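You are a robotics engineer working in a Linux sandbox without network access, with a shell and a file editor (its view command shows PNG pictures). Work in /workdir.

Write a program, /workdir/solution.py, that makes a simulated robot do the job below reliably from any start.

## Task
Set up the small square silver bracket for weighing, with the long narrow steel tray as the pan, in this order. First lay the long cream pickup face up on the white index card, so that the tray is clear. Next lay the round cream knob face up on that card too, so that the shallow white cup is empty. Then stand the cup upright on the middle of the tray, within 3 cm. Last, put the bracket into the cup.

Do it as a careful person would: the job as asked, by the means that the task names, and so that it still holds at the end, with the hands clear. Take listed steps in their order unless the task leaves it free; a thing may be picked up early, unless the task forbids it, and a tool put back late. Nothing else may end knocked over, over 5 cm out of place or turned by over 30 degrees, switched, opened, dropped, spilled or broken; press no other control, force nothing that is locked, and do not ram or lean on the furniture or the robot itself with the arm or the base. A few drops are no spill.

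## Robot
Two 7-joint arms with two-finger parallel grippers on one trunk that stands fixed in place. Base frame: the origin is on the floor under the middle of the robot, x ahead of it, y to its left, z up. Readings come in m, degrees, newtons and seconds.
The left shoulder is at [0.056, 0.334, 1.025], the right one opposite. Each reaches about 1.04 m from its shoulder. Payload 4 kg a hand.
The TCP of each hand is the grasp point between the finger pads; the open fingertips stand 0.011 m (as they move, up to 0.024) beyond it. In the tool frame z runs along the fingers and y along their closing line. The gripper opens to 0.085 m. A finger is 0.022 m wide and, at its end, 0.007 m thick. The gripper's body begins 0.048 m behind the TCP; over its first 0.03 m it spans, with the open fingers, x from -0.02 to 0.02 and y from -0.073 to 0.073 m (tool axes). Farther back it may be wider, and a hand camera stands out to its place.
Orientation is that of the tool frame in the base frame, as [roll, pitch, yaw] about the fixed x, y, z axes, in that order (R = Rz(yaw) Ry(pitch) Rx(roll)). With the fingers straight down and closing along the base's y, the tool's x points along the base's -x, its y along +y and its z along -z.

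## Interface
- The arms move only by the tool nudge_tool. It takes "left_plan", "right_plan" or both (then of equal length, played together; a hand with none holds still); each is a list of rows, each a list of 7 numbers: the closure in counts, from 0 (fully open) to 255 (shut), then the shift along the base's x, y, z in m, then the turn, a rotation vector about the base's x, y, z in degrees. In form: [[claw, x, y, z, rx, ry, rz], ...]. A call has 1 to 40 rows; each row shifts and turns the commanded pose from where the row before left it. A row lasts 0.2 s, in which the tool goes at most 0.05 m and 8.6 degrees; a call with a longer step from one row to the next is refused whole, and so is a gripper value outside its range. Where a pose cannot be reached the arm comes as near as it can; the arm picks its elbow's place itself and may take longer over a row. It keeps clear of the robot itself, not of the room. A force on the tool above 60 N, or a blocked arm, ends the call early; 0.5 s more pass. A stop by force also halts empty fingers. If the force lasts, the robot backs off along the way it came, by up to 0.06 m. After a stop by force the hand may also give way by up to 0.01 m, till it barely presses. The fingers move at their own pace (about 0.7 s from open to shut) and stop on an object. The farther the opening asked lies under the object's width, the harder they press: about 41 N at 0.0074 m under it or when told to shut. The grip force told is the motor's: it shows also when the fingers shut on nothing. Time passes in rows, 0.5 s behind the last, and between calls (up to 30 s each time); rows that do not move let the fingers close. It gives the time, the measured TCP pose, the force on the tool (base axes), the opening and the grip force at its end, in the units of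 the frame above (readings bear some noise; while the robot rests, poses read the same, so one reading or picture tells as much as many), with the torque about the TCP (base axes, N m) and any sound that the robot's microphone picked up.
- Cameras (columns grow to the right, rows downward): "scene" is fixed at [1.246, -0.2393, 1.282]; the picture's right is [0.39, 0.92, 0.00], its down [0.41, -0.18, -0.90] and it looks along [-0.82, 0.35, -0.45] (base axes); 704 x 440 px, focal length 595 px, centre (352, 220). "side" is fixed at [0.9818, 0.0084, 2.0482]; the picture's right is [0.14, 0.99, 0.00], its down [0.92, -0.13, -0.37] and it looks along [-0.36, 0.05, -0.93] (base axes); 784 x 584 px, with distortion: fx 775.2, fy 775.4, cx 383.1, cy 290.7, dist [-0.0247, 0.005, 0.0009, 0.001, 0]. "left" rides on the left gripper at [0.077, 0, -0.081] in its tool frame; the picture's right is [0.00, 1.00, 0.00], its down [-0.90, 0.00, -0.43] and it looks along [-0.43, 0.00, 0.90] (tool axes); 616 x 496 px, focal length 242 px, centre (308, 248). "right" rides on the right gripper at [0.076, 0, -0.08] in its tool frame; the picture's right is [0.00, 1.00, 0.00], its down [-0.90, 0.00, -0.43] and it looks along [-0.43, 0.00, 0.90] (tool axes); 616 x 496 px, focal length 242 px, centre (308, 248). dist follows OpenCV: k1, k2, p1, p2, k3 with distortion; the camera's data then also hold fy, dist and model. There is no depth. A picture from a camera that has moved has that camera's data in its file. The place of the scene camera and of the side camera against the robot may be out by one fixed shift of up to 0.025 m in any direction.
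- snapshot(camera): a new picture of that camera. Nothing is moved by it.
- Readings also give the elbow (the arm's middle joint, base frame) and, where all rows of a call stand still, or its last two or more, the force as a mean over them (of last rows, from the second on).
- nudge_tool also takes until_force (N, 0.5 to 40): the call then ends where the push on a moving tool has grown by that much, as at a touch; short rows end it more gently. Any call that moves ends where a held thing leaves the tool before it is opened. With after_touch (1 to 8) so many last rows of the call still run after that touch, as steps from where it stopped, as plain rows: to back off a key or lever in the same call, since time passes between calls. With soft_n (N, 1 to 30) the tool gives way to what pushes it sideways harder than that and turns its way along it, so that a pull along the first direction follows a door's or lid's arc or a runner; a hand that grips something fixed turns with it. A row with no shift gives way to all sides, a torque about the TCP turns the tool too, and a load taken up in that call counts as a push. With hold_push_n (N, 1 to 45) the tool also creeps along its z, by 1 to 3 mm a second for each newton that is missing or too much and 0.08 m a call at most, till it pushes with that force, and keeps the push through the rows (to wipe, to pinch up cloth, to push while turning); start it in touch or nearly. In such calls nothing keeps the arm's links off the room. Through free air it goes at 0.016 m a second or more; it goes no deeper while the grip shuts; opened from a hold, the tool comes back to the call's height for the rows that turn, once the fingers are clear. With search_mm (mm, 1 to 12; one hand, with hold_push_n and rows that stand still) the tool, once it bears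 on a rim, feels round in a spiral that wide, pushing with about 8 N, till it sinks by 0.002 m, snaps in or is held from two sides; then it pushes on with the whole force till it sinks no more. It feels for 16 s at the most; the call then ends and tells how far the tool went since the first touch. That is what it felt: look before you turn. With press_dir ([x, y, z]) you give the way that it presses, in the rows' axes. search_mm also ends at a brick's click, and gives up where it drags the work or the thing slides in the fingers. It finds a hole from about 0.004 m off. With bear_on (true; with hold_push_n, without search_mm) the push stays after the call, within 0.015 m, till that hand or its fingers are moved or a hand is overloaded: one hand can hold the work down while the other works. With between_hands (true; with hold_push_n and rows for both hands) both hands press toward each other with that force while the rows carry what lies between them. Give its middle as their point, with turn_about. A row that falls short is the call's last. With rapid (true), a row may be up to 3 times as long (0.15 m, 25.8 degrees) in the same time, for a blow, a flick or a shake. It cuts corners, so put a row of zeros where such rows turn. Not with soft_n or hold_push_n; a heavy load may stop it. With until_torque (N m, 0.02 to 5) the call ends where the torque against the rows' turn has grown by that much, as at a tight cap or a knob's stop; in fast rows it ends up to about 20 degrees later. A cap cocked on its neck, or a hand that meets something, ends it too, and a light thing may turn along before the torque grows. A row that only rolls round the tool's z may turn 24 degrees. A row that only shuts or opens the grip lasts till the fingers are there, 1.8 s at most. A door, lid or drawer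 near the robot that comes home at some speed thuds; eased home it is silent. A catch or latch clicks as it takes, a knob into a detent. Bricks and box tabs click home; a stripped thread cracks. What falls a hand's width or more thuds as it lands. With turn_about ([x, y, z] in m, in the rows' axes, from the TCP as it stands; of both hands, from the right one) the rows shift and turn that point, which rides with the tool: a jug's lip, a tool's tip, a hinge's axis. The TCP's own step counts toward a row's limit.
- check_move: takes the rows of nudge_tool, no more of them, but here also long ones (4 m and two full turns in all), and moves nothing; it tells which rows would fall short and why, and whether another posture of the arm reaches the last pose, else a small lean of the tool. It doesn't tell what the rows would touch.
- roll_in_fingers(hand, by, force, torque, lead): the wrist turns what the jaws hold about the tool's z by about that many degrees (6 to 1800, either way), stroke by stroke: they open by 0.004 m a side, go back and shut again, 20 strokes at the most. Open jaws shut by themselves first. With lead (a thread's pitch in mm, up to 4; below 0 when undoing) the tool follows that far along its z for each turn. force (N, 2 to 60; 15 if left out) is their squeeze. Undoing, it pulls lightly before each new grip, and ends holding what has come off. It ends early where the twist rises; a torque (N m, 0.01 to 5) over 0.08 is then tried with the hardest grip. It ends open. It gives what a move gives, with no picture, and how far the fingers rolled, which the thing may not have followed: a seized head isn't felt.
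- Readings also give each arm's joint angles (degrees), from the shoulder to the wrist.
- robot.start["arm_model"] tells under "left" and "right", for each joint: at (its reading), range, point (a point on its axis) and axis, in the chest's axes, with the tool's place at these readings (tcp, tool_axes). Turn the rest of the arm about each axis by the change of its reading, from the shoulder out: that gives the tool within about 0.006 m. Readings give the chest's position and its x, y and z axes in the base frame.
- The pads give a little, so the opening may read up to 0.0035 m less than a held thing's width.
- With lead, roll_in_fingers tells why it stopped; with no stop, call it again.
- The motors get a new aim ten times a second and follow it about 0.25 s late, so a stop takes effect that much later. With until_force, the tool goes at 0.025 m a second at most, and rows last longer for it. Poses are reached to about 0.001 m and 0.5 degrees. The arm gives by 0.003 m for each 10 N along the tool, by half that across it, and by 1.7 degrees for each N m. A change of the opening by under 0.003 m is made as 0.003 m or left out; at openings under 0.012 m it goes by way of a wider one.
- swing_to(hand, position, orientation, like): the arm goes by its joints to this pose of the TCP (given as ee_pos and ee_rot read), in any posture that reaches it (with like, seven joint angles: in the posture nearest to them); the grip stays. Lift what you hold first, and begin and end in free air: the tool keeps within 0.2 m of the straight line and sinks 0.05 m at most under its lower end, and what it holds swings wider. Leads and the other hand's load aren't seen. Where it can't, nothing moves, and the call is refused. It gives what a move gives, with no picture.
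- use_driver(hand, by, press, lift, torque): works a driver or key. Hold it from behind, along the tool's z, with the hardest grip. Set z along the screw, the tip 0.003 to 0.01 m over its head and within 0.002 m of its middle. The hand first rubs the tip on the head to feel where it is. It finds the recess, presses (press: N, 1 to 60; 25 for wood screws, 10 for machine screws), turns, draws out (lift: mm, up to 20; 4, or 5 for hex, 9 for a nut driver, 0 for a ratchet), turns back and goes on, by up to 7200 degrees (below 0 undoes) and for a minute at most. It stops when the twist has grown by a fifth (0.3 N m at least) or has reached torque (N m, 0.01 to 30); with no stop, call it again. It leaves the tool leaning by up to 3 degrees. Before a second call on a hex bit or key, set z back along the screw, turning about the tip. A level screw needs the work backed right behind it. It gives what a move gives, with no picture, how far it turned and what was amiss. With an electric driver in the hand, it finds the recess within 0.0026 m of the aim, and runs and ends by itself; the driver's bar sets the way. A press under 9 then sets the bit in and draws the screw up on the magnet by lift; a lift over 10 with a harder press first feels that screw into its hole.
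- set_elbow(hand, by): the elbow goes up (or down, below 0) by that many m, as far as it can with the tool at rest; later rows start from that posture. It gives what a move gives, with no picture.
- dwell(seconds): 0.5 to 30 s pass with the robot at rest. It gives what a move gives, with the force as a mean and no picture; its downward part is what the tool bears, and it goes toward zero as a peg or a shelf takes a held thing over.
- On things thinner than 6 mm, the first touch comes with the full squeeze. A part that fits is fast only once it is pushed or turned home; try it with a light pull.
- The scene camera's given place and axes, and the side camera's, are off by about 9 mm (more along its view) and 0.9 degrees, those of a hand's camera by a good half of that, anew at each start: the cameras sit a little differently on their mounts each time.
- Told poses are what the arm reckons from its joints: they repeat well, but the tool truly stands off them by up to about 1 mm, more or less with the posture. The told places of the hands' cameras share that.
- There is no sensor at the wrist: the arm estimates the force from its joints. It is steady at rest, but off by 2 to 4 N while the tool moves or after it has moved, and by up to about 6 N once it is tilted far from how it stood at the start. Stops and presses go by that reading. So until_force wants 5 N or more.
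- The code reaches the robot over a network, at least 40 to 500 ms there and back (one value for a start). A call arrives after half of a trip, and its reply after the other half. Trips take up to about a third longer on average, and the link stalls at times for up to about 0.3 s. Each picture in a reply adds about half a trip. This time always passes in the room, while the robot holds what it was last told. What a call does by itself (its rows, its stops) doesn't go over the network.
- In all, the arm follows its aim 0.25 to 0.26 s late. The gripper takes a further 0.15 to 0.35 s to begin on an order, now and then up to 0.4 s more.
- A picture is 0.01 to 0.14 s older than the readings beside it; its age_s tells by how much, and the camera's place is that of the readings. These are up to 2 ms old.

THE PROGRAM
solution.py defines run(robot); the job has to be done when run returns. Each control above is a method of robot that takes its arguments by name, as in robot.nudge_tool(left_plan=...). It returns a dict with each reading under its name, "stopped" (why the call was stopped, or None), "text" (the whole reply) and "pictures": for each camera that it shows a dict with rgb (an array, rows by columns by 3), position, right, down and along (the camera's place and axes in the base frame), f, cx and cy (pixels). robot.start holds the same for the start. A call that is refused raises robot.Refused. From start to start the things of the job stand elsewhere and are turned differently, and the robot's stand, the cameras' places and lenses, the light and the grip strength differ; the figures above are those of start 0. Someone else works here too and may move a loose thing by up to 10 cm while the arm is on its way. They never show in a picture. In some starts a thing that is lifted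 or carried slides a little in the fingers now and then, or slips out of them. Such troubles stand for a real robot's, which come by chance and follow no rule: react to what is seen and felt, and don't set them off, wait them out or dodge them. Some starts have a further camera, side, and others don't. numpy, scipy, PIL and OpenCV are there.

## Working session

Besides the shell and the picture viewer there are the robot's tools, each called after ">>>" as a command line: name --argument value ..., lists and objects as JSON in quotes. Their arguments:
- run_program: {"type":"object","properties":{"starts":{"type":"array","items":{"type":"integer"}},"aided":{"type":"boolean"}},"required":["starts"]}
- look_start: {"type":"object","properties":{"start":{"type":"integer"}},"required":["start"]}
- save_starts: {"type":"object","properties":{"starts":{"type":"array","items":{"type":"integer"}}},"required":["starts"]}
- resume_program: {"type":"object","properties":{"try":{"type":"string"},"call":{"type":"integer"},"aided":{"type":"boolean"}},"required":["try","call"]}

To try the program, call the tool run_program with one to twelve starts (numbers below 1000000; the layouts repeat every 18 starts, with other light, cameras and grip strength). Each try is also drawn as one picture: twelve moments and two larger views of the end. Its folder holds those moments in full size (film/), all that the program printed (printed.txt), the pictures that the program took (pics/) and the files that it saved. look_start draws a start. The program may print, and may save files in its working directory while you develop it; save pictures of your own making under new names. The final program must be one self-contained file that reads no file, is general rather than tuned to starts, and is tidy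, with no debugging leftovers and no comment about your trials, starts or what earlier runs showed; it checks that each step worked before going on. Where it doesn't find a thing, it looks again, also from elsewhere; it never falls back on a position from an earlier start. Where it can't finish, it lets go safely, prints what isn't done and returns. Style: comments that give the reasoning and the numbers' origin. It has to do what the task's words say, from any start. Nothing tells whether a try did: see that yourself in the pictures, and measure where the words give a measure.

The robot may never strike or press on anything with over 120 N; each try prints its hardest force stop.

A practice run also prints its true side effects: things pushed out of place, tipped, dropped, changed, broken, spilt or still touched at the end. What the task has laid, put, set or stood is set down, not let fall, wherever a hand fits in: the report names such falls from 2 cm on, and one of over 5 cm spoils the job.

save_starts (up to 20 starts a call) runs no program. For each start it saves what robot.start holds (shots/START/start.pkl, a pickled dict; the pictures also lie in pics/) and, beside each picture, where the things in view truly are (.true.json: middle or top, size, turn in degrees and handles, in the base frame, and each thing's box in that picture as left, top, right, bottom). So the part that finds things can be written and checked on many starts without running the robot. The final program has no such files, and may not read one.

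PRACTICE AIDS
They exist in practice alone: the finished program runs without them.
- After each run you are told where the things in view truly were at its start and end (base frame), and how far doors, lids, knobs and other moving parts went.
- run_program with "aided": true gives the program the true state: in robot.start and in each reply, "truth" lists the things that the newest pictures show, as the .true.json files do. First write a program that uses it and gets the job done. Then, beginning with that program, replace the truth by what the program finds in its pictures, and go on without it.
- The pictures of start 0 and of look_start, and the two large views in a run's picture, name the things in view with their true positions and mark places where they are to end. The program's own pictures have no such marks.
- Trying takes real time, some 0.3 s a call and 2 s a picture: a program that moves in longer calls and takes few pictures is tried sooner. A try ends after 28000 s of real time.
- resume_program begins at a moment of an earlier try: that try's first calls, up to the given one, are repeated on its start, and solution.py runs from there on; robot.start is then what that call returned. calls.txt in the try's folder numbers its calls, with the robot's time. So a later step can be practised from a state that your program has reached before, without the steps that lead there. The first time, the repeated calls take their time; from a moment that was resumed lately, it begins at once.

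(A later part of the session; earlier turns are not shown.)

```bash
cd /workdir && ls && wc -l src/*.py solution.py
```

```text
dev
pics
runs
shots
solution.py
src
src_v1
src_v2
start0
    71 src/a_head.py
   197 src/b_view.py
   220 src/c_find.py
   149 src/d_scene.py
   266 src/e_plan.py
    89 src/f_arms.py
   383 src/g_job.py
  1453 solution.py
  2828 total
```

```bash
cd /workdir && cat src/a_head.py src/b_view.py
```

```text
"""Set up the bracket for weighing.

The pickup and then the knob go onto the index card, the emptied cup onto the
middle of the tray, and the bracket into the cup.

Everything is found with the two hand cameras, which are first calibrated
against the bench. Each thing is looked at again right before it is gripped,
and each step is checked in a picture; a step that does not hold is redone.

Lengths are in m and angles in degrees, in the robot's base frame.
"""
import contextlib
import copy
import itertools
import math
from dataclasses import dataclass, replace

import cv2
import numpy as np
from scipy.optimize import least_squares, minimize
from scipy.spatial.transform import Rotation

HANDS = ("left", "right")
SIDE = {"left": 1, "right": -1}         # sign of y on each hand's side
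UP = np.array([0.0, 0.0, 1.0])


class Trouble(Exception):
    """An attempt went wrong; the job goes on from a fresh look."""


def turn2(angle):
    c, s = math.cos(math.radians(angle)), math.sin(math.radians(angle))
    return np.array([[c, -s], [s, c]])


def wrap(angle, period=360.0):
    return (angle + period / 2) % period - period / 2


def at_height(xy, z):
    xy = np.asarray(xy, float)
    return np.concatenate([xy, np.broadcast_to(np.asarray(z, float)[..., None],
                                               xy.shape[:-1] + (1,))], axis=-1)


# ------------------------------------------------------------------ the gripper

FINGER_HALF_WIDTH = 0.011
WIDEST = 0.0852


def tip_reach(opening):
    """How far the fingertips stand beyond the TCP: 11 mm when open and 24 mm at
    the most. They swing on an arc of 57 mm, measured by touching a bench."""
    return math.sqrt(0.057 ** 2 - (opening / 2 - 0.006) ** 2) - 0.0331


def claw_counts(opening):
    """The closure for an opening; each count takes 0.337 mm off it."""
    return int(np.clip(round((WIDEST - opening) / 0.000337), 0, 255))


def tool_axes(heading, lean):
    """Tool axes (as columns) with a level closing line. The camera's side of
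    the hand faces `heading`, and the fingers lean that way from straight down,
    which raises the camera and brings the wrist back toward the shoulder."""
    turn = Rotation.from_euler("yz", [-lean, heading], degrees=True)
    return turn.as_matrix() * [1.0, -1.0, -1.0]


# ------------------------------------------------------------------ pictures

class View:
    """A hand camera's picture, with the place that it was taken from."""

    def __init__(self, hand, picture, tcp, axes, opening):
        self.hand, self.tcp, self.axes, self.opening = hand, tcp, axes, opening
        self.rgb = np.ascontiguousarray(picture["rgb"])
        # Brightness, cream tint, and where the picture is burnt out all around. On
        # a log scale, so that an edge is as strong in shade as in light.
        logs = np.log(self.rgb.astype(np.float32) + 20)
        light = logs @ np.float32([0.3, 0.59, 0.11])
        burnt = shrink(blur(light, 0.7) > np.percentile(light, 99.5) - 0.05, 1)
        self.tones = np.dstack([light, logs[..., 0] - logs[..., 2], burnt]).astype(np.float32)
        self.f = picture["f"]
        # OpenCV counts from the first pixel's middle, the camera from its corner.
        self.centre = np.array([picture["cx"], picture["cy"]]) - 0.5
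        self.told_eye = np.array(picture["position"], float)
        self.told_frame = np.array([picture[k] for k in ("right", "down", "along")], float).T
        self.correct(np.zeros(6))

    def placed(self, mount):
        """The camera's place and axes, given its mount's error: a shift and a
        turn (radians), both in the camera's own axes."""
        return (self.told_eye + self.told_frame @ mount[:3],
                self.told_frame @ cv2.Rodrigues(np.array(mount[3:]))[0])

    def correct(self, mount):
        self.eye, self.frame = self.placed(mount)
        self.open_sight = np.ones(self.rgb.shape[:2], np.uint8)     # 0 where the sight is blocked
        self._hide_gripper()

    def pixels(self, points):
        local = (points - self.eye) @ self.frame
        return self.centre + self.f * local[..., :2] / np.maximum(local[..., 2:], 1e-3)

    def _hide(self, corners):
        outline = np.clip(self.pixels(corners), -5000, 5000).astype(np.int32)
        cv2.fillConvexPoly(self.open_sight, cv2.convexHull(outline), 0)

    def _hide_gripper(self):
        tip, gap = tip_reach(self.opening), self.opening / 2
        # Cross-sections (z, inner y, outer y, half width) from a fingertip back
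        # to the gripper's body, 1 to 2 mm larger than the parts.
        cuts = [(tip + 0.002, gap - 0.001, gap + 0.010, 0.012),
                (tip - 0.018, gap - 0.001, gap + 0.016, 0.013),
                (tip - 0.040, gap - 0.002, gap + 0.030, 0.018),
                (-0.050, 0.0, 0.075, 0.022), (-0.075, 0.0, 0.075, 0.040)]
        for sign, pair in itertools.product((1, -1), zip(cuts, cuts[1:])):
            corners = np.array([(x, sign * y, z) for z, inner, outer, half in pair
                                for y in (inner, outer) for x in (half, -half)])
            self._hide(self.tcp + corners @ self.axes.T)

    def behind(self, things):
        """A copy in which all that these things cover counts as out of sight."""
        view = copy.copy(self)
        view.open_sight = self.open_sight.copy()
        for thing in things:
            view._hide(thing.hull(0.003))
        return view

    def from_above(self, grid, z, image):
        """A layer of the picture redrawn on a level grid at height z, and where it is valid."""
        uv = self.pixels(at_height(grid.points, z)).astype(np.float32)
        return (cv2.remap(image, uv, None, cv2.INTER_LINEAR, borderMode=cv2.BORDER_REPLICATE),
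                cv2.remap(self.open_sight, uv, None, cv2.INTER_NEAREST) > 0)


class Grid:
    """A level raster around a point; rows run along x and columns along y."""

    def __init__(self, middle, half_size, cell):
        self.cell = cell
        half = np.ceil(np.broadcast_to(half_size, 2) / cell).astype(int)
        self.origin = np.asarray(middle, float) - half * cell
        self.shape = tuple(2 * half + 1)
        self.points = self.place(np.moveaxis(np.indices(self.shape), 0, -1))

    def place(self, index):
        return self.origin + np.asarray(index) * self.cell


def blur(image, sigma):
    return cv2.GaussianBlur(image, (0, 0), sigma)


def shrink(mask, cells):
    return cv2.erode(mask.astype(np.uint8), np.ones((2 * cells + 1,) * 2, np.uint8),
                     borderValue=0) > 0


# ------------------------------------------------------------------ calibration

# The stretch in front of the robot that the hands can see and, in part, reach.
BENCH_MIDDLE, BENCH_HALF_SIZE = (0.72, 0.0), (0.32, 0.62)


def texture(view, grid, z):
    """Fine detail of the plane at height z, whatever the exposure."""
    image, valid = view.from_above(grid, z, view.tones[..., 0])
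    return blur(image, 1.0) - blur(image, 4.0), valid


def rough_bench_height(views):
    """The height at which the redrawn pictures agree best. The cells are as
    coarse as the cameras' errors, so that those do not matter yet."""
    grid = Grid(BENCH_MIDDLE, BENCH_HALF_SIZE, 0.006)

    def agreement(z):
        layers = np.array([np.clip(detail, -0.1, 0.1) * shrink(valid, 3)
                           for detail, valid in (texture(v, grid, z) for v in views)])
        return (layers.sum(0) ** 2).sum() / (layers ** 2).sum()

    # The bench lies somewhere under the fingertips of the lowest view.
    lowest = min(v.tcp[2] for v in views)
    return max(np.arange(lowest - 0.45, lowest - 0.04, 0.008), key=agreement)


def matched_spots(views, z, cell, search):
    """Spots of the bench seen in two views: (first, second, ray, ray) for each
    pair of views, with the rays in the cameras' axes."""
    grid, patch = Grid(BENCH_MIDDLE, BENCH_HALF_SIZE, cell), 8
    layers = [texture(v, grid, z) for v in views]
    usable = [shrink(valid, patch + search) for _, valid in layers]
    pairs = []
    for i, first in enumerate(views):
        corners = cv2.goodFeaturesToTrack(layers[i][0], 150, 1e-4, 12, blockSize=7,
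                                          mask=usable[i].astype(np.uint8))
        corners = [] if corners is None else corners[:, 0, ::-1].astype(int)
        for j in range(i + 1, len(views)):
            found = []
            for r, c in corners:
                if not usable[j][r, c]:
                    continue
                wide = patch + search
                fit = cv2.matchTemplate(
                    layers[j][0][r - wide:r + wide + 1, c - wide:c + wide + 1],
                    layers[i][0][r - patch:r + patch + 1, c - patch:c + patch + 1],
                    cv2.TM_CCOEFF_NORMED)
                a, b = np.unravel_index(fit.argmax(), fit.shape)
                if fit[a, b] > 0.6 and 0 < a < 2 * search and 0 < b < 2 * search:
                    found.append([(r, c), (r - search + a + summit(fit[a - 1:a + 2, b]),
                                           c - search + b + summit(fit[a, b - 1:b + 2]))])
            if found:
                spots = at_height(grid.place(found), z)
                pairs.append((first, views[j], (spots[:, 0] - first.eye) @ first.frame,
                              (spots[:, 1] - views[j].eye) @ views[j].frame))
    return pairs


def summit(three):
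    """Offset of the top of the parabola through three samples."""
    return 0.5 * (three[2] - three[0]) / max(2 * three[1] - three[0] - three[2], 1e-9)


def calibrate(views, bench=None):
    """Each hand camera's mount error and, unless it is given, the bench's height:
    the values with which rays to one spot from different poses meet on one level
    plane. Returns them with the number of spots that agree to 1 mm."""
    for view in views:
        view.correct(np.zeros(6))
    guess = np.zeros(12) if bench else np.append(np.zeros(12), rough_bench_height(views))
    # The mounts are known to about 5 mm and 0.5 degrees.
    spread = np.tile([0.005] * 3 + [math.radians(0.5)] * 3, 2)

    def mounts(values):
        return dict(zip(HANDS, values[:12].reshape(2, 6)))

    def height(values):
        return bench or values[12]

    def gaps(values, pairs):
        placed = {view: view.placed(mounts(values)[view.hand]) for view in views}

        def landing(view, rays):
            eye, frame = placed[view]
            rays = rays @ frame.T
            return eye[:2] + rays[:, :2] * (height(values) - eye[2]) / rays[:, 2:]

        return np.concatenate([landing(a, ray_a) - landing(b, ray_b)
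                               for a, b, ray_a, ray_b in pairs])

    # Coarse to fine. The Cauchy loss sheds spots that lie above the bench or
    # have been moved between two pictures.
    for cell, search, scatter in ((0.003, 10, 0.003), (0.0015, 4, 0.001), (0.0012, 3, 0.0004)):
        pairs = matched_spots(views, height(guess), cell, search)
        if not pairs:
            return mounts(guess), height(guess), 0
        guess = least_squares(
            lambda values: np.append(gaps(values, pairs) / scatter, 0.5 * values[:12] / spread),
            guess, loss="cauchy", x_scale=0.005, max_nfev=40).x
        for view in views:
            view.correct(mounts(guess)[view.hand])
    agreeing = int((np.linalg.norm(gaps(guess, pairs), axis=1) < 0.001).sum())
    return mounts(guess), height(guess), agreeing
```

```bash
cd /workdir && cat src/c_find.py src/d_scene.py
```

```text
# ------------------------------------------------------------------ the things

# Measured sizes. Each thing's own x runs along its longer side.
CARD_HALF = np.array([0.0635, 0.038])
TRAY_HALF, TRAY_HEIGHT, TRAY_FLOOR, TRAY_WALL = np.array([0.165, 0.035]), 0.012, 0.004, 0.006
CUP_RADIUS, CUP_HEIGHT, CUP_FLOOR, CUP_WALL = 0.0455, 0.030, 0.004, 0.003
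PICKUP_HALF, COVER_HALF, PICKUP_HEIGHT = np.array([0.042, 0.0105]), np.array([0.035, 0.009]), 0.015
KNOB_RADIUS, KNOB_HEIGHT = 0.012, 0.012
BRACKET_HALF, BRACKET_HEIGHT = np.array([0.012, 0.0107]), 0.0035

# Half size and corner radius of each footprint, and the thing's height.
SHAPES = {"card": (CARD_HALF, 0.0, 0.0), "tray": (TRAY_HALF, 0.005, TRAY_HEIGHT),
          "cup": (CUP_RADIUS, CUP_RADIUS, CUP_HEIGHT),
          "pickup": (PICKUP_HALF, PICKUP_HALF[1], PICKUP_HEIGHT),
          "knob": (KNOB_RADIUS, KNOB_RADIUS, KNOB_HEIGHT),
          "bracket": (BRACKET_HALF, 0.0, BRACKET_HEIGHT)}
ROUND = ("cup", "knob")


@dataclass(frozen=True, eq=False)
class Thing:
    kind: str
    xy: np.ndarray
    yaw: float
    base: float             # height of its underside
    score: float = 0.0      # the share of its outline that the pictures bear out
    seen: float = 0.0       # and the share that was in sight

    @property
    def top(self):
        return self.base + SHAPES[self.kind][2]

    def local(self, xy):
        return (np.asarray(xy) - self.xy) @ turn2(self.yaw)

    def world(self, xy):
        return self.xy + np.asarray(xy) @ turn2(self.yaw).T

    def outside(self, xy):
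        """How far points lie outside its footprint; below 0 within it."""
        half, corner, _ = SHAPES[self.kind]
        over = np.abs(self.local(xy)) - half + corner
        return np.linalg.norm(np.maximum(over, 0), axis=-1) + np.minimum(over.max(-1), 0) - corner

    def off_solid(self, xy):
        """Like outside(), but of a vessel only the wall is in the way."""
        distance = self.outside(xy)
        wall = {"tray": TRAY_WALL, "cup": CUP_WALL}.get(self.kind)
        return distance if wall is None else np.maximum(distance, -distance - wall)

    def rim(self, margin=0.0):
        """Points around its footprint's corners."""
        half, corner, _ = SHAPES[self.kind]
        angles = np.radians(np.arange(7.5, 360, 15))
        ways = np.column_stack([np.cos(angles), np.sin(angles)])
        return self.world(np.sign(ways) * (half - corner) + ways * (corner + margin))

    def hull(self, margin=0.0):
        return np.vstack([at_height(self.rim(margin), z) for z in (self.base, self.top)])


def edge(points, normals, z, weight, sure):
    """Part of an outline, as rows of four complex numbers: the point (x + iy),
    its height, and what it asks of the two layers of edge_field(). The weight is
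    above 0 where the inside is the brighter side, and `sure` tells how far that
    can be relied on; for the rest, any edge that runs the right way will do."""
    return np.column_stack([points, np.full(len(points), z),
                            normals * weight * sure / len(points),
                            normals ** 2 * abs(weight) * (1 - sure) / len(points)])


def spun(edges, yaw):
    return edges * np.exp(1j * math.radians(yaw) * np.array([1, 0, 1, 2]))


def flat(values):
    """Complex numbers as pairs of reals along the last axis, for OpenCV."""
    return np.ascontiguousarray(values, np.complex64).view(np.float32)


def mirrored(edges):
    """Edges and their twins half a turn away, sharing their weight."""
    return np.vstack([edges, spun(edges, 180)]) * [1, 1, 0.5, 0.5]


def arc(radius, z, weight, sure=1.0, middle=0.0, span=360.0):
    count = max(8, int(radius * math.radians(span) / 0.002))
    normals = np.exp(1j * np.radians(span * ((np.arange(count) + 0.5) / count - 0.5)))
    return edge(middle + radius * normals, normals, z, weight, sure)


def sides(half, z, weight, sure=1.0, corner=0.0, ends=False):
    """The two long sides of a rectangle, or its two ends, short of the corners."""
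    (along, across), normal = (half[::-1], 1) if ends else (half, 1j)
    run = np.linspace(corner - along, along - corner, max(6, int(along / 0.001)))
    return mirrored(edge(normal * (across + 1j * run), np.full(len(run), normal), z, weight, sure))


def outline(*edges):
    edges = np.vstack(edges)
    edges[:, 2:] /= np.abs(edges[:, 2:]).sum()
    return edges


# The ends of long things weigh more than their length would give them, or any
# straight edge would pass for them. Bare metal is brighter or darker than what
# lies beside it, depending on what it mirrors.
OUTLINES = {
    "card": outline(sides(CARD_HALF, 0, 1), sides(CARD_HALF, 0, 1, ends=True)),
    # The rolled rim shines as a line 3 mm wide, and the floor is lighter than the wall.
    "tray": outline(*[sides(TRAY_HALF - inset, z, weight * share, 1.0, 0.008, ends)
                      for inset, z, weight in ((0, TRAY_HEIGHT, 1), (0.003, TRAY_HEIGHT, -0.6),
                                               (TRAY_WALL, TRAY_FLOOR, 0.7))
                      for ends, share in ((False, 1), (True, 0.6))]),
    "cup": outline(arc(CUP_RADIUS + 0.0004, CUP_HEIGHT, 1, 0.5),
                   arc(CUP_RADIUS - CUP_WALL, CUP_HEIGHT, -0.7)),
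    # A cream cover with six poles, 10.4 mm apart, on a black plate with two ears.
    "pickup": outline(
        sides(COVER_HALF, PICKUP_HEIGHT, 0.8, 0.3, corner=COVER_HALF[1]),
        mirrored(arc(0.0093, PICKUP_HEIGHT, 1, 0.3, 0.026, 180)),
        *[arc(0.0024, PICKUP_HEIGHT, -0.1, 0.3, 0.0104 * (k - 2.5)) for k in range(6)],
        mirrored(arc(0.0105, 0.001, -0.7, 1.0, 0.032, 160))),
    # The knob's face as it lies in the cup: skirt, dark hollow, socket and bore.
    "knob": outline(arc(KNOB_RADIUS, KNOB_HEIGHT, 0.5, 0.3), arc(0.0084, KNOB_HEIGHT, -1),
                    arc(0.0048, KNOB_HEIGHT, 0.5), arc(0.002, KNOB_HEIGHT, -0.3)),
    "bracket": outline(sides(BRACKET_HALF, BRACKET_HEIGHT, 1, 0.3, 0.002),
                       sides(BRACKET_HALF, BRACKET_HEIGHT, 1, 0.3, 0.002, ends=True),
                       arc(0.003, BRACKET_HEIGHT, -1.4)),
}


def edge_field(views, grid, z):
    """The edges on the plane at height z, in two complex layers of size up to 1:
    the way in which it gets darker, and the way across any edge of brightness or
    colour, its angle doubled so that both senses agree. Also how well each cell is
    seen. Near views count more in the mean, and burnt-out places hardly at all."""
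    total, weights = np.zeros(grid.shape + (2,), np.complex64), np.zeros(grid.shape, np.float32)
    seen = np.zeros(grid.shape, np.float32)
    for view in views:
        tones, valid = view.from_above(grid, z, view.tones)
        if not valid.any():
            continue
        tones = blur(tones, max(0.5, 0.0005 / grid.cell))
        along_x, along_y = np.gradient(tones[..., :2], grid.cell, axis=(0, 1))
        slopes = along_x + 1j * along_y
        darker, across = -slopes[..., 0], (slopes ** 2).sum(2)
        # An edge counts half at 4 % a millimetre, well over the bench's grain.
        darker /= np.abs(darker) + 40
        across /= np.abs(across) + 40 * np.sqrt(np.abs(across)) + 1e-6
        weight = valid * (1 - 0.9 * tones[..., 2]) / (
            ((grid.points - view.eye[:2]) ** 2).sum(2) + (view.eye[2] - z) ** 2)
        total += np.dstack([darker, across]) * weight[..., None]
        weights += weight
        seen = np.maximum(seen, valid * (1 - 0.5 * tones[..., 2]))
    return total / np.maximum(weights, 1e-6)[..., None], seen


def levels(kind):
    """An outline's edges, height by height."""
    edges = OUTLINES[kind]
    return {z: edges[edges[:, 1] == z] for z in np.unique(edges[:, 1].real)}


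def candidates(kind, views, base, middle, half_size):
    """The three best (xy, yaw) of an outline, tried at every cell and turn."""
    radius = np.abs(OUTLINES[kind][:, 0]).max()
    cell = 0.002 if radius > 0.05 else 0.0015
    pad = int(radius / cell) + 2
    grid = Grid(middle, np.add(half_size, pad * cell), cell)
    fields = [(edges, flat(edge_field(views, grid, base + z)[0]))
              for z, edges in levels(kind).items()]
    # Between two turns that are tried, the outline's far end moves by two cells.
    yaws = [0.0] if kind in ROUND else np.arange(0, 180, math.degrees(2 * cell / radius))
    best, best_yaw = -1.0, 0.0
    for yaw in yaws:
        score = 0.0
        for edges, field in fields:
            edges = spun(edges, yaw)
            cells = np.rint(flat(edges[:, :1]) / cell).astype(int) + pad
            kernel = np.zeros((2 * pad + 1, 2 * pad + 1, 4), np.float32)
            np.add.at(kernel, tuple(cells.T), flat(edges[:, 2:]))
            score = score + cv2.matchTemplate(field, kernel, cv2.TM_CCORR)
        best_yaw, best = np.where(score > best, yaw, best_yaw), np.maximum(score, best)
    found = []
    for _ in range(3):
        r, c = np.unravel_index(best.argmax(), best.shape)
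        found.append((grid.place((r + pad, c + pad)), float(best_yaw[r, c])))
        best[max(r - 3, 0):r + 4, max(c - 3, 0):c + 4] = -1
    return found


def fitted(kind, views, base, xy, yaw):
    """The outline settled onto the pictures' edges from a pose near the right one."""
    points = spun(OUTLINES[kind], yaw)[:, :1]
    grid = Grid(xy, np.abs(flat(points)).max(0) + 0.012, 0.0005)
    fields = []
    for z, edges in levels(kind).items():
        field, seen = edge_field(views, grid, base + z)
        fields.append((edges, flat(field), seen))

    def pose(step):     # each of the three steps moves the outline by about a millimetre
        turned = 0.0 if kind in ROUND else math.degrees(0.001 * step[2] / np.abs(points).max())
        return xy + 0.001 * step[:2], yaw + turned

    def fit(step):
        (place, angle), score, share = pose(step), 0.0, 0.0
        for edges, field, seen in fields:
            edges = spun(edges, angle)
            cells = (place + flat(edges[:, :1]) - grid.origin) / grid.cell
            cells = cells[None, :, ::-1].astype(np.float32)
            score += (cv2.remap(field, cells, None, cv2.INTER_LINEAR)[0] * flat(edges[:, 2:])).sum()
            share += cv2.remap(seen, cells, None, cv2.INTER_LINEAR)[0] @ np.abs(edges[:, 2:]).sum(1)
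        return score, share

    step = minimize(lambda step: -fit(step)[0], np.zeros(3), method="Nelder-Mead",
                    options={"initial_simplex": np.vstack([np.zeros(3), np.eye(3)]),
                             "xatol": 0.05, "fatol": 1e-3}).x
    return Thing(kind, *pose(step), base, *fit(step))


# ------------------------------------------------------------------ the scene

# A fit counts from here on. The things themselves score 0.55 to 0.9 in clear
# views; each limit lies above what other edges on the bench give that outline.
ENOUGH = {"card": 0.62, "tray": 0.42, "cup": 0.4, "pickup": 0.42, "knob": 0.42, "bracket": 0.55}
CLUTTER_HEIGHT = 0.02       # allowed for small things that are not part of the job
MOVED = 0.11                # someone else may move a thing by up to 10 cm


class Scene:
    """Where the things were last seen, and where the bench is bare."""

    def __init__(self):
        self.bench = 0.0                # its height, once that has been measured
        self.things = {}
        self.missing = set(SHAPES)      # those that the last search did not find
        self.grid = Grid(BENCH_MIDDLE, BENCH_HALF_SIZE, 0.003)
        self.bare = self.off_clutter = np.zeros(self.grid.shape)

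    def rests(self, kind):
        """What a thing may rest on other than the bench, uppermost first, each
        with the height of the thing's underside there."""
        # The cup is wider than the tray, so it stands on the tray's rim.
        floors = {"card": {}, "tray": {}, "cup": {"tray": TRAY_HEIGHT}}.get(
            kind, {"cup": CUP_FLOOR, "tray": TRAY_FLOOR})
        return [(self.things[name], self.things[name].base + floor)
                for name, floor in floors.items() if name in self.things]

    def base_at(self, kind, xy):
        return next((base for vessel, base in self.rests(kind) if vessel.outside(xy) < 0),
                    self.bench)

    def fits(self, kind, views, middle, half_size):
        """The best few fits in an area, on the bench and in the vessels."""
        areas = [(self.bench, middle, half_size)]
        for vessel, base in self.rests(kind):
            low = np.maximum(vessel.rim().min(0), np.subtract(middle, half_size))
            high = np.minimum(vessel.rim().max(0), np.add(middle, half_size))
            if np.all(low < high):
                areas.append((base, (low + high) / 2, (high - low) / 2))
        return [fitted(kind, views, self.base_at(kind, xy), xy, yaw)
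                for area in areas for xy, yaw in candidates(kind, views, *area)]

    def find(self, kind, views, anywhere=False):
        """The thing as the views show it, or None. It is sought where it was last
        seen, then as far as it may have been moved, or else anywhere."""
        known, rated = self.things.get(kind), []
        if kind in ("card", "tray"):
            covers = [self.things[name] for name in ("cup", "pickup") if name in self.things]
            views = [view.behind(covers) for view in views]
        if known:
            # With a long thing's ends out of sight, any place along its sides fits,
            # so each millimetre from the last place costs 0.01.
            stayed = max(self.fits(kind, views, known.xy, 0.006)
                         + [fitted(kind, views, self.base_at(kind, known.xy), known.xy, known.yaw)],
                         key=lambda fit: fit.score - 10 * np.linalg.norm(fit.xy - known.xy) * fit.seen)
            # Where a thing is expected, a third of its outline will do, and a
            # quarter of that may be washed out by glare.
            rating = stayed.score / max(stayed.seen, 0.35)
            if rating > ENOUGH[kind] + 0.15:
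                return stayed
            rated.append((rating / 0.75, stayed))
        area = (BENCH_MIDDLE, BENCH_HALF_SIZE) if anywhere else (known.xy, MOVED)
        # Elsewhere, what is hidden counts half against a fit.
        rated += [(2 * fit.score / (1 + fit.seen), fit) for fit in self.fits(kind, views, *area)]
        rating, best = max(rated, key=lambda pair: pair[0])
        return best if rating >= ENOUGH[kind] else None

    def search(self, kinds, views):
        """Find these things anew, vessels before what may lie in them."""
        for kind in [kind for kind in SHAPES if kind in kinds]:
            thing = self.find(kind, views, anywhere=True)
            if thing:
                self.things[kind] = thing
                self.missing.discard(kind)
            else:
                self.missing.add(kind)

    def survey(self, views):
        self.search(SHAPES, views)
        self._map_clutter(views)

    def _map_clutter(self, views):
        """Bare bench is what has no strong edge and the bench's own colour."""
        plain, count = np.zeros(self.grid.shape), np.zeros(self.grid.shape)
        row = self.things["tray"].xy[0] if "tray" in self.things else BENCH_MIDDLE[0]
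        for view in views:
            image, valid = view.from_above(self.grid, self.bench, blur(view.rgb, 1.0))
            image = np.log(image.astype(np.float32) + 20)
            light = image.mean(2)
            # Most of what is seen beyond the tray is bench, and none of it floor.
            sample = valid & (self.grid.points[..., 0] > row)
            if not sample.any():
                continue
            tint = image - light[..., None]
            plain += (valid & (np.hypot(*np.gradient(light)) < 0.08)
                      & (np.abs(light - np.median(light[sample])) < 0.55)
                      & (np.linalg.norm(tint - np.median(tint[sample], 0), axis=2) < 0.09))
            count += valid
        plain = plain > count / 2

        def distance_within(mask):
            return cv2.distanceTransform(mask.astype(np.uint8), cv2.DIST_L2, 5) * self.grid.cell

        # Specks and stains are thinner than three cells.
        plain = cv2.morphologyEx(plain.astype(np.uint8), cv2.MORPH_CLOSE, np.ones((3, 3))) > 0
        self.bare = distance_within(np.pad(plain[1:-1, 1:-1], 1))
        for thing in self.things.values():
            # A thing is smeared over the plane by about its height.
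            plain |= thing.outside(self.grid.points) < 0.008 + thing.top - self.bench
        self.off_clutter = distance_within(plain | (count == 0))

    def lookup(self, layer, xy):
        cells = np.rint((xy - self.grid.origin) / self.grid.cell).astype(int)
        cells = np.clip(cells, 0, np.array(self.grid.shape) - 1)
        return layer[cells[..., 0], cells[..., 1]]

    def others(self, kind):
        """The job's things that may be in this one's way."""
        return [thing for thing in self.things.values() if thing.kind not in (kind, "card")]

    def clearance(self, points, kind):
        """The room that points have to the job's other things and to clutter. Heights
        are known three times as well as places, so room above counts threefold."""
        xy, z = points[..., :2], points[..., 2]
        room = np.full(z.shape, 0.05)
        for thing in self.others(kind):
            room = np.minimum(room, np.maximum(thing.off_solid(xy), 3 * (z - thing.top)))
        above = z - self.bench - CLUTTER_HEIGHT
        return room, np.maximum(self.lookup(self.off_clutter, xy), 3 * above)

    def ground(self, xy, kind, margin):
        """The height of whatever else lies within `margin` of each point."""
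        top = self.bench + CLUTTER_HEIGHT * (self.lookup(self.off_clutter, xy) < margin)
        for thing in self.others(kind):
            top = np.maximum(top, np.where(thing.outside(xy) < margin, thing.top, self.bench))
        return top

    def bare_spots(self, kind):
        """Places 3 cm apart with bare bench around the thing, and room for the
        fingers where they stand out beyond it."""
        points = self.grid.points[::10, ::10].reshape(-1, 2)
        room = np.min([self.lookup(self.bare, points)]
                      + [thing.outside(points) for thing in self.things.values()
                         if thing.kind != kind], axis=0)
        needed = np.max(SHAPES[kind][0]) + (0.013 if kind == "pickup" else 0.028)
        return [Spot(xy, self.bench) for xy in points[room > needed]]
```

```bash
cd /workdir && cat src/e_plan.py src/f_arms.py
```

```text
# ------------------------------------------------------------------ planning

HOVER = 0.075       # back along the fingers from a grip, to look with open fingers
GAP = 0.008         # between each pad and the thing, before a grip and after it
# Room under a carried thing. It is kept small, so that a thing that slips has
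# under 5 cm to fall. The pickup's ends and the cup's far side may hang lower.
CARRY_ROOM = {"pickup": 0.012, "knob": 0.008, "cup": 0.016, "bracket": 0.007}


@dataclass(frozen=True, eq=False)
class Pose:
    tcp: np.ndarray
    heading: float
    lean: float

    @property
    def axes(self):
        return tool_axes(self.heading, self.lean)

    def back(self, distance):
        return replace(self, tcp=self.tcp - distance * self.axes[:, 2])

    def up(self, height):
        return replace(self, tcp=self.tcp + height * UP)

    def out(self, distance):
        return replace(self, tcp=self.tcp + [distance, 0, 0])

    def rows_to(self, goal, step):
        """How many rows it takes to a goal, at `step` and 7 degrees a row."""
        turn = math.hypot(goal.heading - self.heading, goal.lean - self.lean)
        return math.ceil(max(np.linalg.norm(goal.tcp - self.tcp) / step, turn / 7, 1))

    def line_to(self, goal, rows):
        # Headings are not wrapped, so the wrist never turns through its end stop.
        return [Pose(*values) for values in zip(
            *(np.linspace(a, b, rows + 1)[1:] for a, b in (
                (self.tcp, goal.tcp), (self.heading, goal.heading), (self.lean, goal.lean))))]


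def turned(offsets, headings):
    """Points (..., 3) turned about z by each heading: (headings, ..., 3)."""
    turns = Rotation.from_euler("z", np.reshape(headings, (-1, 1)), degrees=True).as_matrix()
    return np.einsum("nij,...j->n...i", turns, offsets)


class Reach:
    """What an arm can reach, from its model: the wrist has to lie within the
    length of upper arm and forearm from the shoulder."""

    def __init__(self, start, hand):
        model = start["arm_model"][hand]
        shoulder, elbow, wrist = np.array(model["point"])[[1, 3, 5]]
        self.shoulder = start["chest position"] + shoulder @ np.array(start["chest axes"])
        self.length = np.linalg.norm(elbow - shoulder) + np.linalg.norm(wrist - elbow)
        self.hand_length = np.linalg.norm(model["tcp"] - wrist)

    def bearing(self, xy):
        way = np.asarray(xy)[..., :2] - self.shoulder[:2]
        return np.degrees(np.arctan2(way[..., 1], way[..., 0]))

    def spare(self, tcps, headings, lean):
        """Length left in the arm, keeping 15 mm so that the elbow stays bent."""
        wrists = tcps - turned(self.hand_length * tool_axes(0, lean)[:, 2], headings)
        return self.length - 0.015 - np.linalg.norm(wrists - self.shoulder, axis=-1)


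@dataclass(frozen=True, eq=False)
class Grip:
    """A way to hold a thing. The lean stays the same from picking up to setting
    down, so the thing stays level."""
    kind: str
    lean: float
    width: float            # between the pads
    toe: float              # the fingertips' lowest corner above the thing's underside
    contact: float          # the height at which the pads bear on it
    yaw: float = 0.0        # the thing's yaw less the heading
    ahead: float = 0.0      # the thing's middle in front of the pads
    aside: float = 0.0      # and to the left of them
    gap: float = GAP
    cost: float = 0.0

    @property
    def opening(self):
        return min(self.width + 2 * self.gap, WIDEST)

    @property
    def tcp(self):
        """The TCP from the middle of the thing's underside, at heading 0."""
        sin, cos = math.sin(math.radians(self.lean)), math.cos(math.radians(self.lean))
        # At the height of contact the leaning pad spans from `rear` to `front`
        # of its lowest corner; the thing's middle goes halfway between.
        depth = self.contact - self.toe
        rear = -depth * sin / cos
        front = min(depth * cos / max(sin, 1e-6), (2 * FINGER_HALF_WIDTH - depth * sin) / cos)
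        corner = np.array([-(rear + front) / 2 - self.ahead, -self.aside, self.toe])
        return corner - tool_axes(0, self.lean) @ [-FINGER_HALF_WIDTH, 0, tip_reach(self.width)]

    def pose(self, xy, base, heading):
        return Pose(at_height(xy, base) + turned(self.tcp, heading)[0], heading, self.lean)

    def fingers(self):
        """Points on the opened fingers and the gripper's body, from the same origin
        as `tcp`. A finger is 7 mm thick at its end and twice that from 20 mm up."""
        tip, inner = tip_reach(self.width), self.opening / 2
        points = [(x * FINGER_HALF_WIDTH, sign * (inner + part * thick), tip - up)
                  for up, thick in ((0, 0.007), (0.01, 0.007), (0.02, 0.015), (0.04, 0.025))
                  for x in (-1, 0, 1) for sign in (1, -1) for part in (0, 0.5, 1)]
        points += [(x, y, -0.048) for x in (-0.02, 0.02) for y in np.linspace(-0.073, 0.073, 9)]
        return self.tcp + np.array(points) @ tool_axes(0, self.lean).T


def grips(kind):
    """The ways to hold a thing, cheapest first: upright fingers, deep grips and
    wide gaps cost least."""
    if kind == "pickup":
        # Across the cover: low down, or from above the tray's rim where that is in the
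        # way. Failing that, by the cover's round ends, over the ears.
        above_rim = TRAY_HEIGHT - TRAY_FLOOR + 0.0012
        ways = [dict(width=2 * half, toe=toe, contact=(toe + PICKUP_HEIGHT) / 2, yaw=yaw, cost=cost)
                for half, toe, yaw, cost in ((COVER_HALF[1], 0.004, 0, 0.0),
                                             (COVER_HALF[1], above_rim, 0, 1.5),
                                             (COVER_HALF[0], 0.005, 90, 3.0))]
    elif kind == "knob":
        # By the skirt, which is its widest part and on top.
        ways = [dict(width=2 * KNOB_RADIUS, toe=toe, contact=KNOB_HEIGHT - 0.001, gap=gap,
                     ahead=ahead, cost=(gap < GAP) + 200 * abs(ahead) + 200 * (toe - 0.003))
                for gap in (GAP, 0.004) for ahead in (0, -0.005, 0.005) for toe in (0.003, 0.009)]
    elif kind == "cup":
        # It is wider than the gripper opens, so by its wall, which is curved and
        # keeps the flat pads 5 mm apart.
        ways = [dict(width=0.005, toe=0.011, contact=0.022,
                     aside=sign * (CUP_RADIUS - CUP_WALL / 2)) for sign in (1, -1)]
    else:
        # Across either pair of edges, with the fingertips just off the bench. In a
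        # tight place the jaws may come askew; they turn it square as they close.
        ways = [dict(width=2 * half, toe=0.0008, contact=0.002, yaw=yaw + askew, ahead=ahead,
                     gap=gap + 0.0002 * abs(askew),
                     cost=(gap < GAP) + 150 * abs(ahead) + abs(askew) / 10)
                for half, yaw in ((BRACKET_HALF[1], 0), (BRACKET_HALF[0], 90))
                for askew in (0, -20, 20) for ahead in (0, -0.007, 0.007) for gap in (GAP, 0.004)]
    # Upright pads ride up over the thin bracket; leaning ones catch it with a corner.
    least, most = {"pickup": (0, 40), "knob": (0, 35), "cup": (0, 35), "bracket": (15, 45)}[kind]
    return sorted((Grip(kind, lean, **{**way, "cost": way.get("cost", 0.0) + (lean / 20) ** 2})
                   for way in ways for lean in range(least, most + 1, 5)),
                  key=lambda grip: grip.cost)


@dataclass(frozen=True, eq=False)
class Spot:
    """A place for a thing; with no yaw it may be turned any way."""
    xy: np.ndarray
    base: float
    yaw: float = None
    cost: float = 0.0


@dataclass(frozen=True, eq=False)
class Plan:
    hand: str
    grip: Grip
    pick_heading: float
    spot: Spot
    place_heading: float
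    cost: float


class Planner:
    def __init__(self, scene, reach):
        self.scene, self.reach = scene, reach
        self.failed = []        # plans whose grip or look did not work

    def stance(self, hand, grip, spots):
        """The cheapest (cost, spot, heading) for a hand to be at one of the spots
        with this grip. The cost is infinite where it can't."""
        reach, options = self.reach[hand], []
        for spot in spots:
            # The last joint turns 175 degrees either way from the arm's bearing.
            bearing = float(reach.bearing(spot.xy))
            swings = (np.arange(-120, 121, 15) if spot.yaw is None else
                      wrap(spot.yaw - grip.yaw + np.array([0, 180]) - bearing))
            options += [(spot, bearing + swing, spot.cost + (swing / 150) ** 2)
                        for swing in swings if abs(swing) <= 135]
        if not options:
            return math.inf, None, None
        origins = np.array([at_height(spot.xy, spot.base) for spot, _, _ in options])
        headings, cost = (np.array([option[k] for option in options]) for k in (1, 2))
        tcps = origins + turned(grip.tcp, headings)
        hovers = tcps - turned(HOVER * tool_axes(0, grip.lean)[:, 2], headings)
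        spare = np.min([reach.spare(at, headings, grip.lean)
                        for at in (tcps, tcps + 0.05 * UP, hovers)], axis=0)
        room, clutter = (values.min(1) for values in self.scene.clearance(
            origins[:, None] + turned(grip.fingers(), headings), grip.kind))
        # Places are known to about 2 mm; with less room than that the fingers may land on
        # something. Clutter is mapped more roughly, so it is only shunned.
        cost = (cost + np.clip(1 - spare / 0.02, 0, 1) + np.clip(1 - room / 0.008, 0, 1)
                + 10 * (room < 0.002) + 2 * np.clip(1 - clutter / 0.008, 0, 1))
        cost[spare < 0] = math.inf
        best = int(cost.argmin())
        return cost[best], options[best][0], options[best][1]

    def direct(self, thing, spots):
        """The best way for one hand to take a thing to one of the spots, if any."""
        here = [Spot(thing.xy, thing.base, None if thing.kind in ROUND else thing.yaw)]
        best = None
        for grip, hand in itertools.product(grips(thing.kind), HANDS):
            if best and grip.cost >= best.cost:
                break
            pick_cost, _, pick_heading = self.stance(hand, grip, here)
            # After a failure another lean or hand is tried, which also changes the glare.
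            pick_cost += 1.5 * sum(plan.hand == hand and plan.grip.kind == grip.kind
                                   and abs(plan.grip.lean - grip.lean) < 10 for plan in self.failed)
            if grip.cost + pick_cost < (best.cost if best else math.inf):
                place_cost, spot, place_heading = self.stance(hand, grip, spots)
                cost = grip.cost + pick_cost + place_cost
                if cost < (best.cost if best else math.inf):
                    best = Plan(hand, grip, pick_heading, spot, place_heading, cost)
        return best

    def best(self, thing, spots):
        """The next move toward the spots, and whether it ends there. Where no
        hand reaches both places well, the thing goes by way of the bare bench."""
        plan = self.direct(thing, spots)
        best, final = plan, True
        second_grip_cost = 3.0
        total = plan.cost if plan else math.inf
        if total > second_grip_cost + 1:
            def farther_shoulder(spot):
                return max(np.linalg.norm(spot.xy - r.shoulder[:2]) for r in self.reach.values())

            for stop in sorted(self.scene.bare_spots(thing.kind), key=farther_shoulder)[:6]:
                first = self.direct(thing, [stop])
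                if first is None or np.linalg.norm(stop.xy - thing.xy) < 0.05:
                    continue
                second = self.direct(replace(thing, xy=stop.xy, base=stop.base,
                                             yaw=first.place_heading + first.grip.yaw), spots)
                if second and first.cost + second.cost + second_grip_cost < total:
                    best, final, total = first, False, first.cost + second.cost + second_grip_cost
        return best, final

    def route(self, hand, grip, start, goal):
        """The poses by which to carry a thing, always just over what lies on the way.
        A thing that slips is best off on bare bench, so a row over anything else
        counts as four, and the way may bend out from the robot to avoid those."""
        # The thing's underside and the fingers, seen from the TCP at heading 0.
        underside = flat(spun(OUTLINES[grip.kind], grip.yaw)[::4, :1])
        load = np.vstack([at_height(underside, 0.0), grip.fingers()]) - grip.tcp
        routes = []
        for first, last in itertools.product((0, 0.07, 0.12), repeat=2):
            corners = [start, start.out(first), goal.out(last), goal]
            line = [start] + [pose for a, b in zip(corners, corners[1:])
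                              for pose in a.line_to(b, a.rows_to(b, 0.018))]
            headings = [pose.heading for pose in line]
            tcps, loads = np.array([pose.tcp for pose in line]), turned(load, headings)
            ground = self.scene.ground(tcps[:, None, :2] + loads[..., :2], grip.kind, 0.012)
            heights = (ground - loads[..., 2]).max(1) + CARRY_ROOM[grip.kind]
            # Climb by 8 mm a row. The arm rounds its path by about a row, so each
            # height holds a row longer.
            apart = np.abs(np.subtract.outer(*[np.arange(len(line))] * 2))
            tcps[:, 2] = (heights - 0.008 * np.maximum(apart - 1, 0)).max(1)
            cost = (len(line) + 3 * (ground[:, :len(underside)].max(1) > self.scene.bench).sum()
                    + 1000 * (self.reach[hand].spare(tcps, headings, grip.lean).min() < 0))
            routes.append((cost, [replace(pose, tcp=tcp) for pose, tcp in zip(line, tcps)]))
        return min(routes, key=lambda route: route[0])[1]


# ------------------------------------------------------------------ the arms

TOUCH = 6.0     # N; the force estimate wanders by up to 4 N while the tool moves


class Arms:
    """Moves the hands by poses and takes their pictures."""

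    def __init__(self, robot):
        self.robot, self.readings = robot, robot.start
        self.claw = dict.fromkeys(HANDS, 0)
        self.mount = dict.fromkeys(HANDS, np.zeros(6))

    def axes(self, hand):
        return Rotation.from_euler("xyz", self.readings[f"{hand}_ee_rot"], degrees=True).as_matrix()

    def pose(self, hand):
        axes = self.axes(hand)
        return Pose(np.array(self.readings[f"{hand}_ee_pos"]),
                    math.degrees(math.atan2(axes[0, 1], -axes[1, 1])),
                    math.degrees(math.atan2(axes[2, 0], -axes[2, 2])))

    def opening(self, hand):
        return self.readings[f"{hand}_opening"]

    def view(self, hand):
        picture = self.robot.snapshot(camera=hand)["pictures"][hand]
        view = View(hand, picture, self.pose(hand).tcp, self.axes(hand), self.opening(hand))
        view.correct(self.mount[hand])
        return view

    def swing(self, hand, pose):
        """Go to a pose by the joints, into the posture with the elbow up and the
        wrist's joints mid-range, from which every heading that is used is in reach."""
        self.readings = self.robot.swing_to(
            hand=hand, position=pose.tcp.tolist(), like=[0, 20, 0, 90, 0, 50, 0],
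            orientation=Rotation.from_matrix(pose.axes).as_euler("xyz", degrees=True).tolist())

    def _rows(self, hand, path):
        tcp, axes, rows = self.pose(hand).tcp, self.axes(hand), []
        for pose in path:
            turn = Rotation.from_matrix(pose.axes @ axes.T).as_rotvec(degrees=True)
            rows.append([self.claw[hand], *(pose.tcp - tcp).tolist(), *turn.tolist()])
            tcp, axes = pose.tcp, pose.axes
        return rows

    def follow(self, paths, **guard):
        """Take hands along their paths, a pose a row. Returns why they stopped
        early, or None."""
        rows = {f"{hand}_plan": self._rows(hand, path) for hand, path in paths.items()}
        for first in range(0, max(map(len, rows.values())), 40):    # 40 rows a call
            self.readings = self.robot.nudge_tool(
                **{name: plan[first:first + 40] for name, plan in rows.items()}, **guard)
            if self.readings["stopped"]:
                return self.readings["stopped"]
        return None

    def lines(self, goals, step):
        """Straight paths of equal length to the hands' goals."""
        rows = max(self.pose(hand).rows_to(goal, step) for hand, goal in goals.items())
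        return {hand: self.pose(hand).line_to(goal, rows) for hand, goal in goals.items()}

    def go_along(self, paths):
        """A move through free air, which has to arrive."""
        stopped = self.follow(paths)
        if stopped:
            raise Trouble(stopped)
        for hand, path in paths.items():
            if np.linalg.norm(self.pose(hand).tcp - path[-1].tcp) > 0.008:
                raise Trouble(f"the {hand} hand fell short of its pose")

    def go(self, goals, step=0.035):
        self.go_along(self.lines(goals, step))

    def shift(self, hand, goal, step=0.012):
        """A short move, as far as it gets."""
        self.follow(self.lines({hand: goal}, step))

    def feel(self, hand, goal):
        """Creep to a pose; True if a touch ends it sooner. At 1.5 mm a row the
        stop's delay adds about 6 N, and the hand then eases off till it just rests."""
        return bool(self.follow(self.lines({hand: goal}, 0.0015), until_force=TOUCH))

    def fingers(self, hand, opening):
        self.claw[hand] = claw_counts(opening)
        self.readings = self.robot.nudge_tool(
            **{f"{hand}_plan": [[self.claw[hand], 0, 0, 0, 0, 0, 0]] * 3})
```

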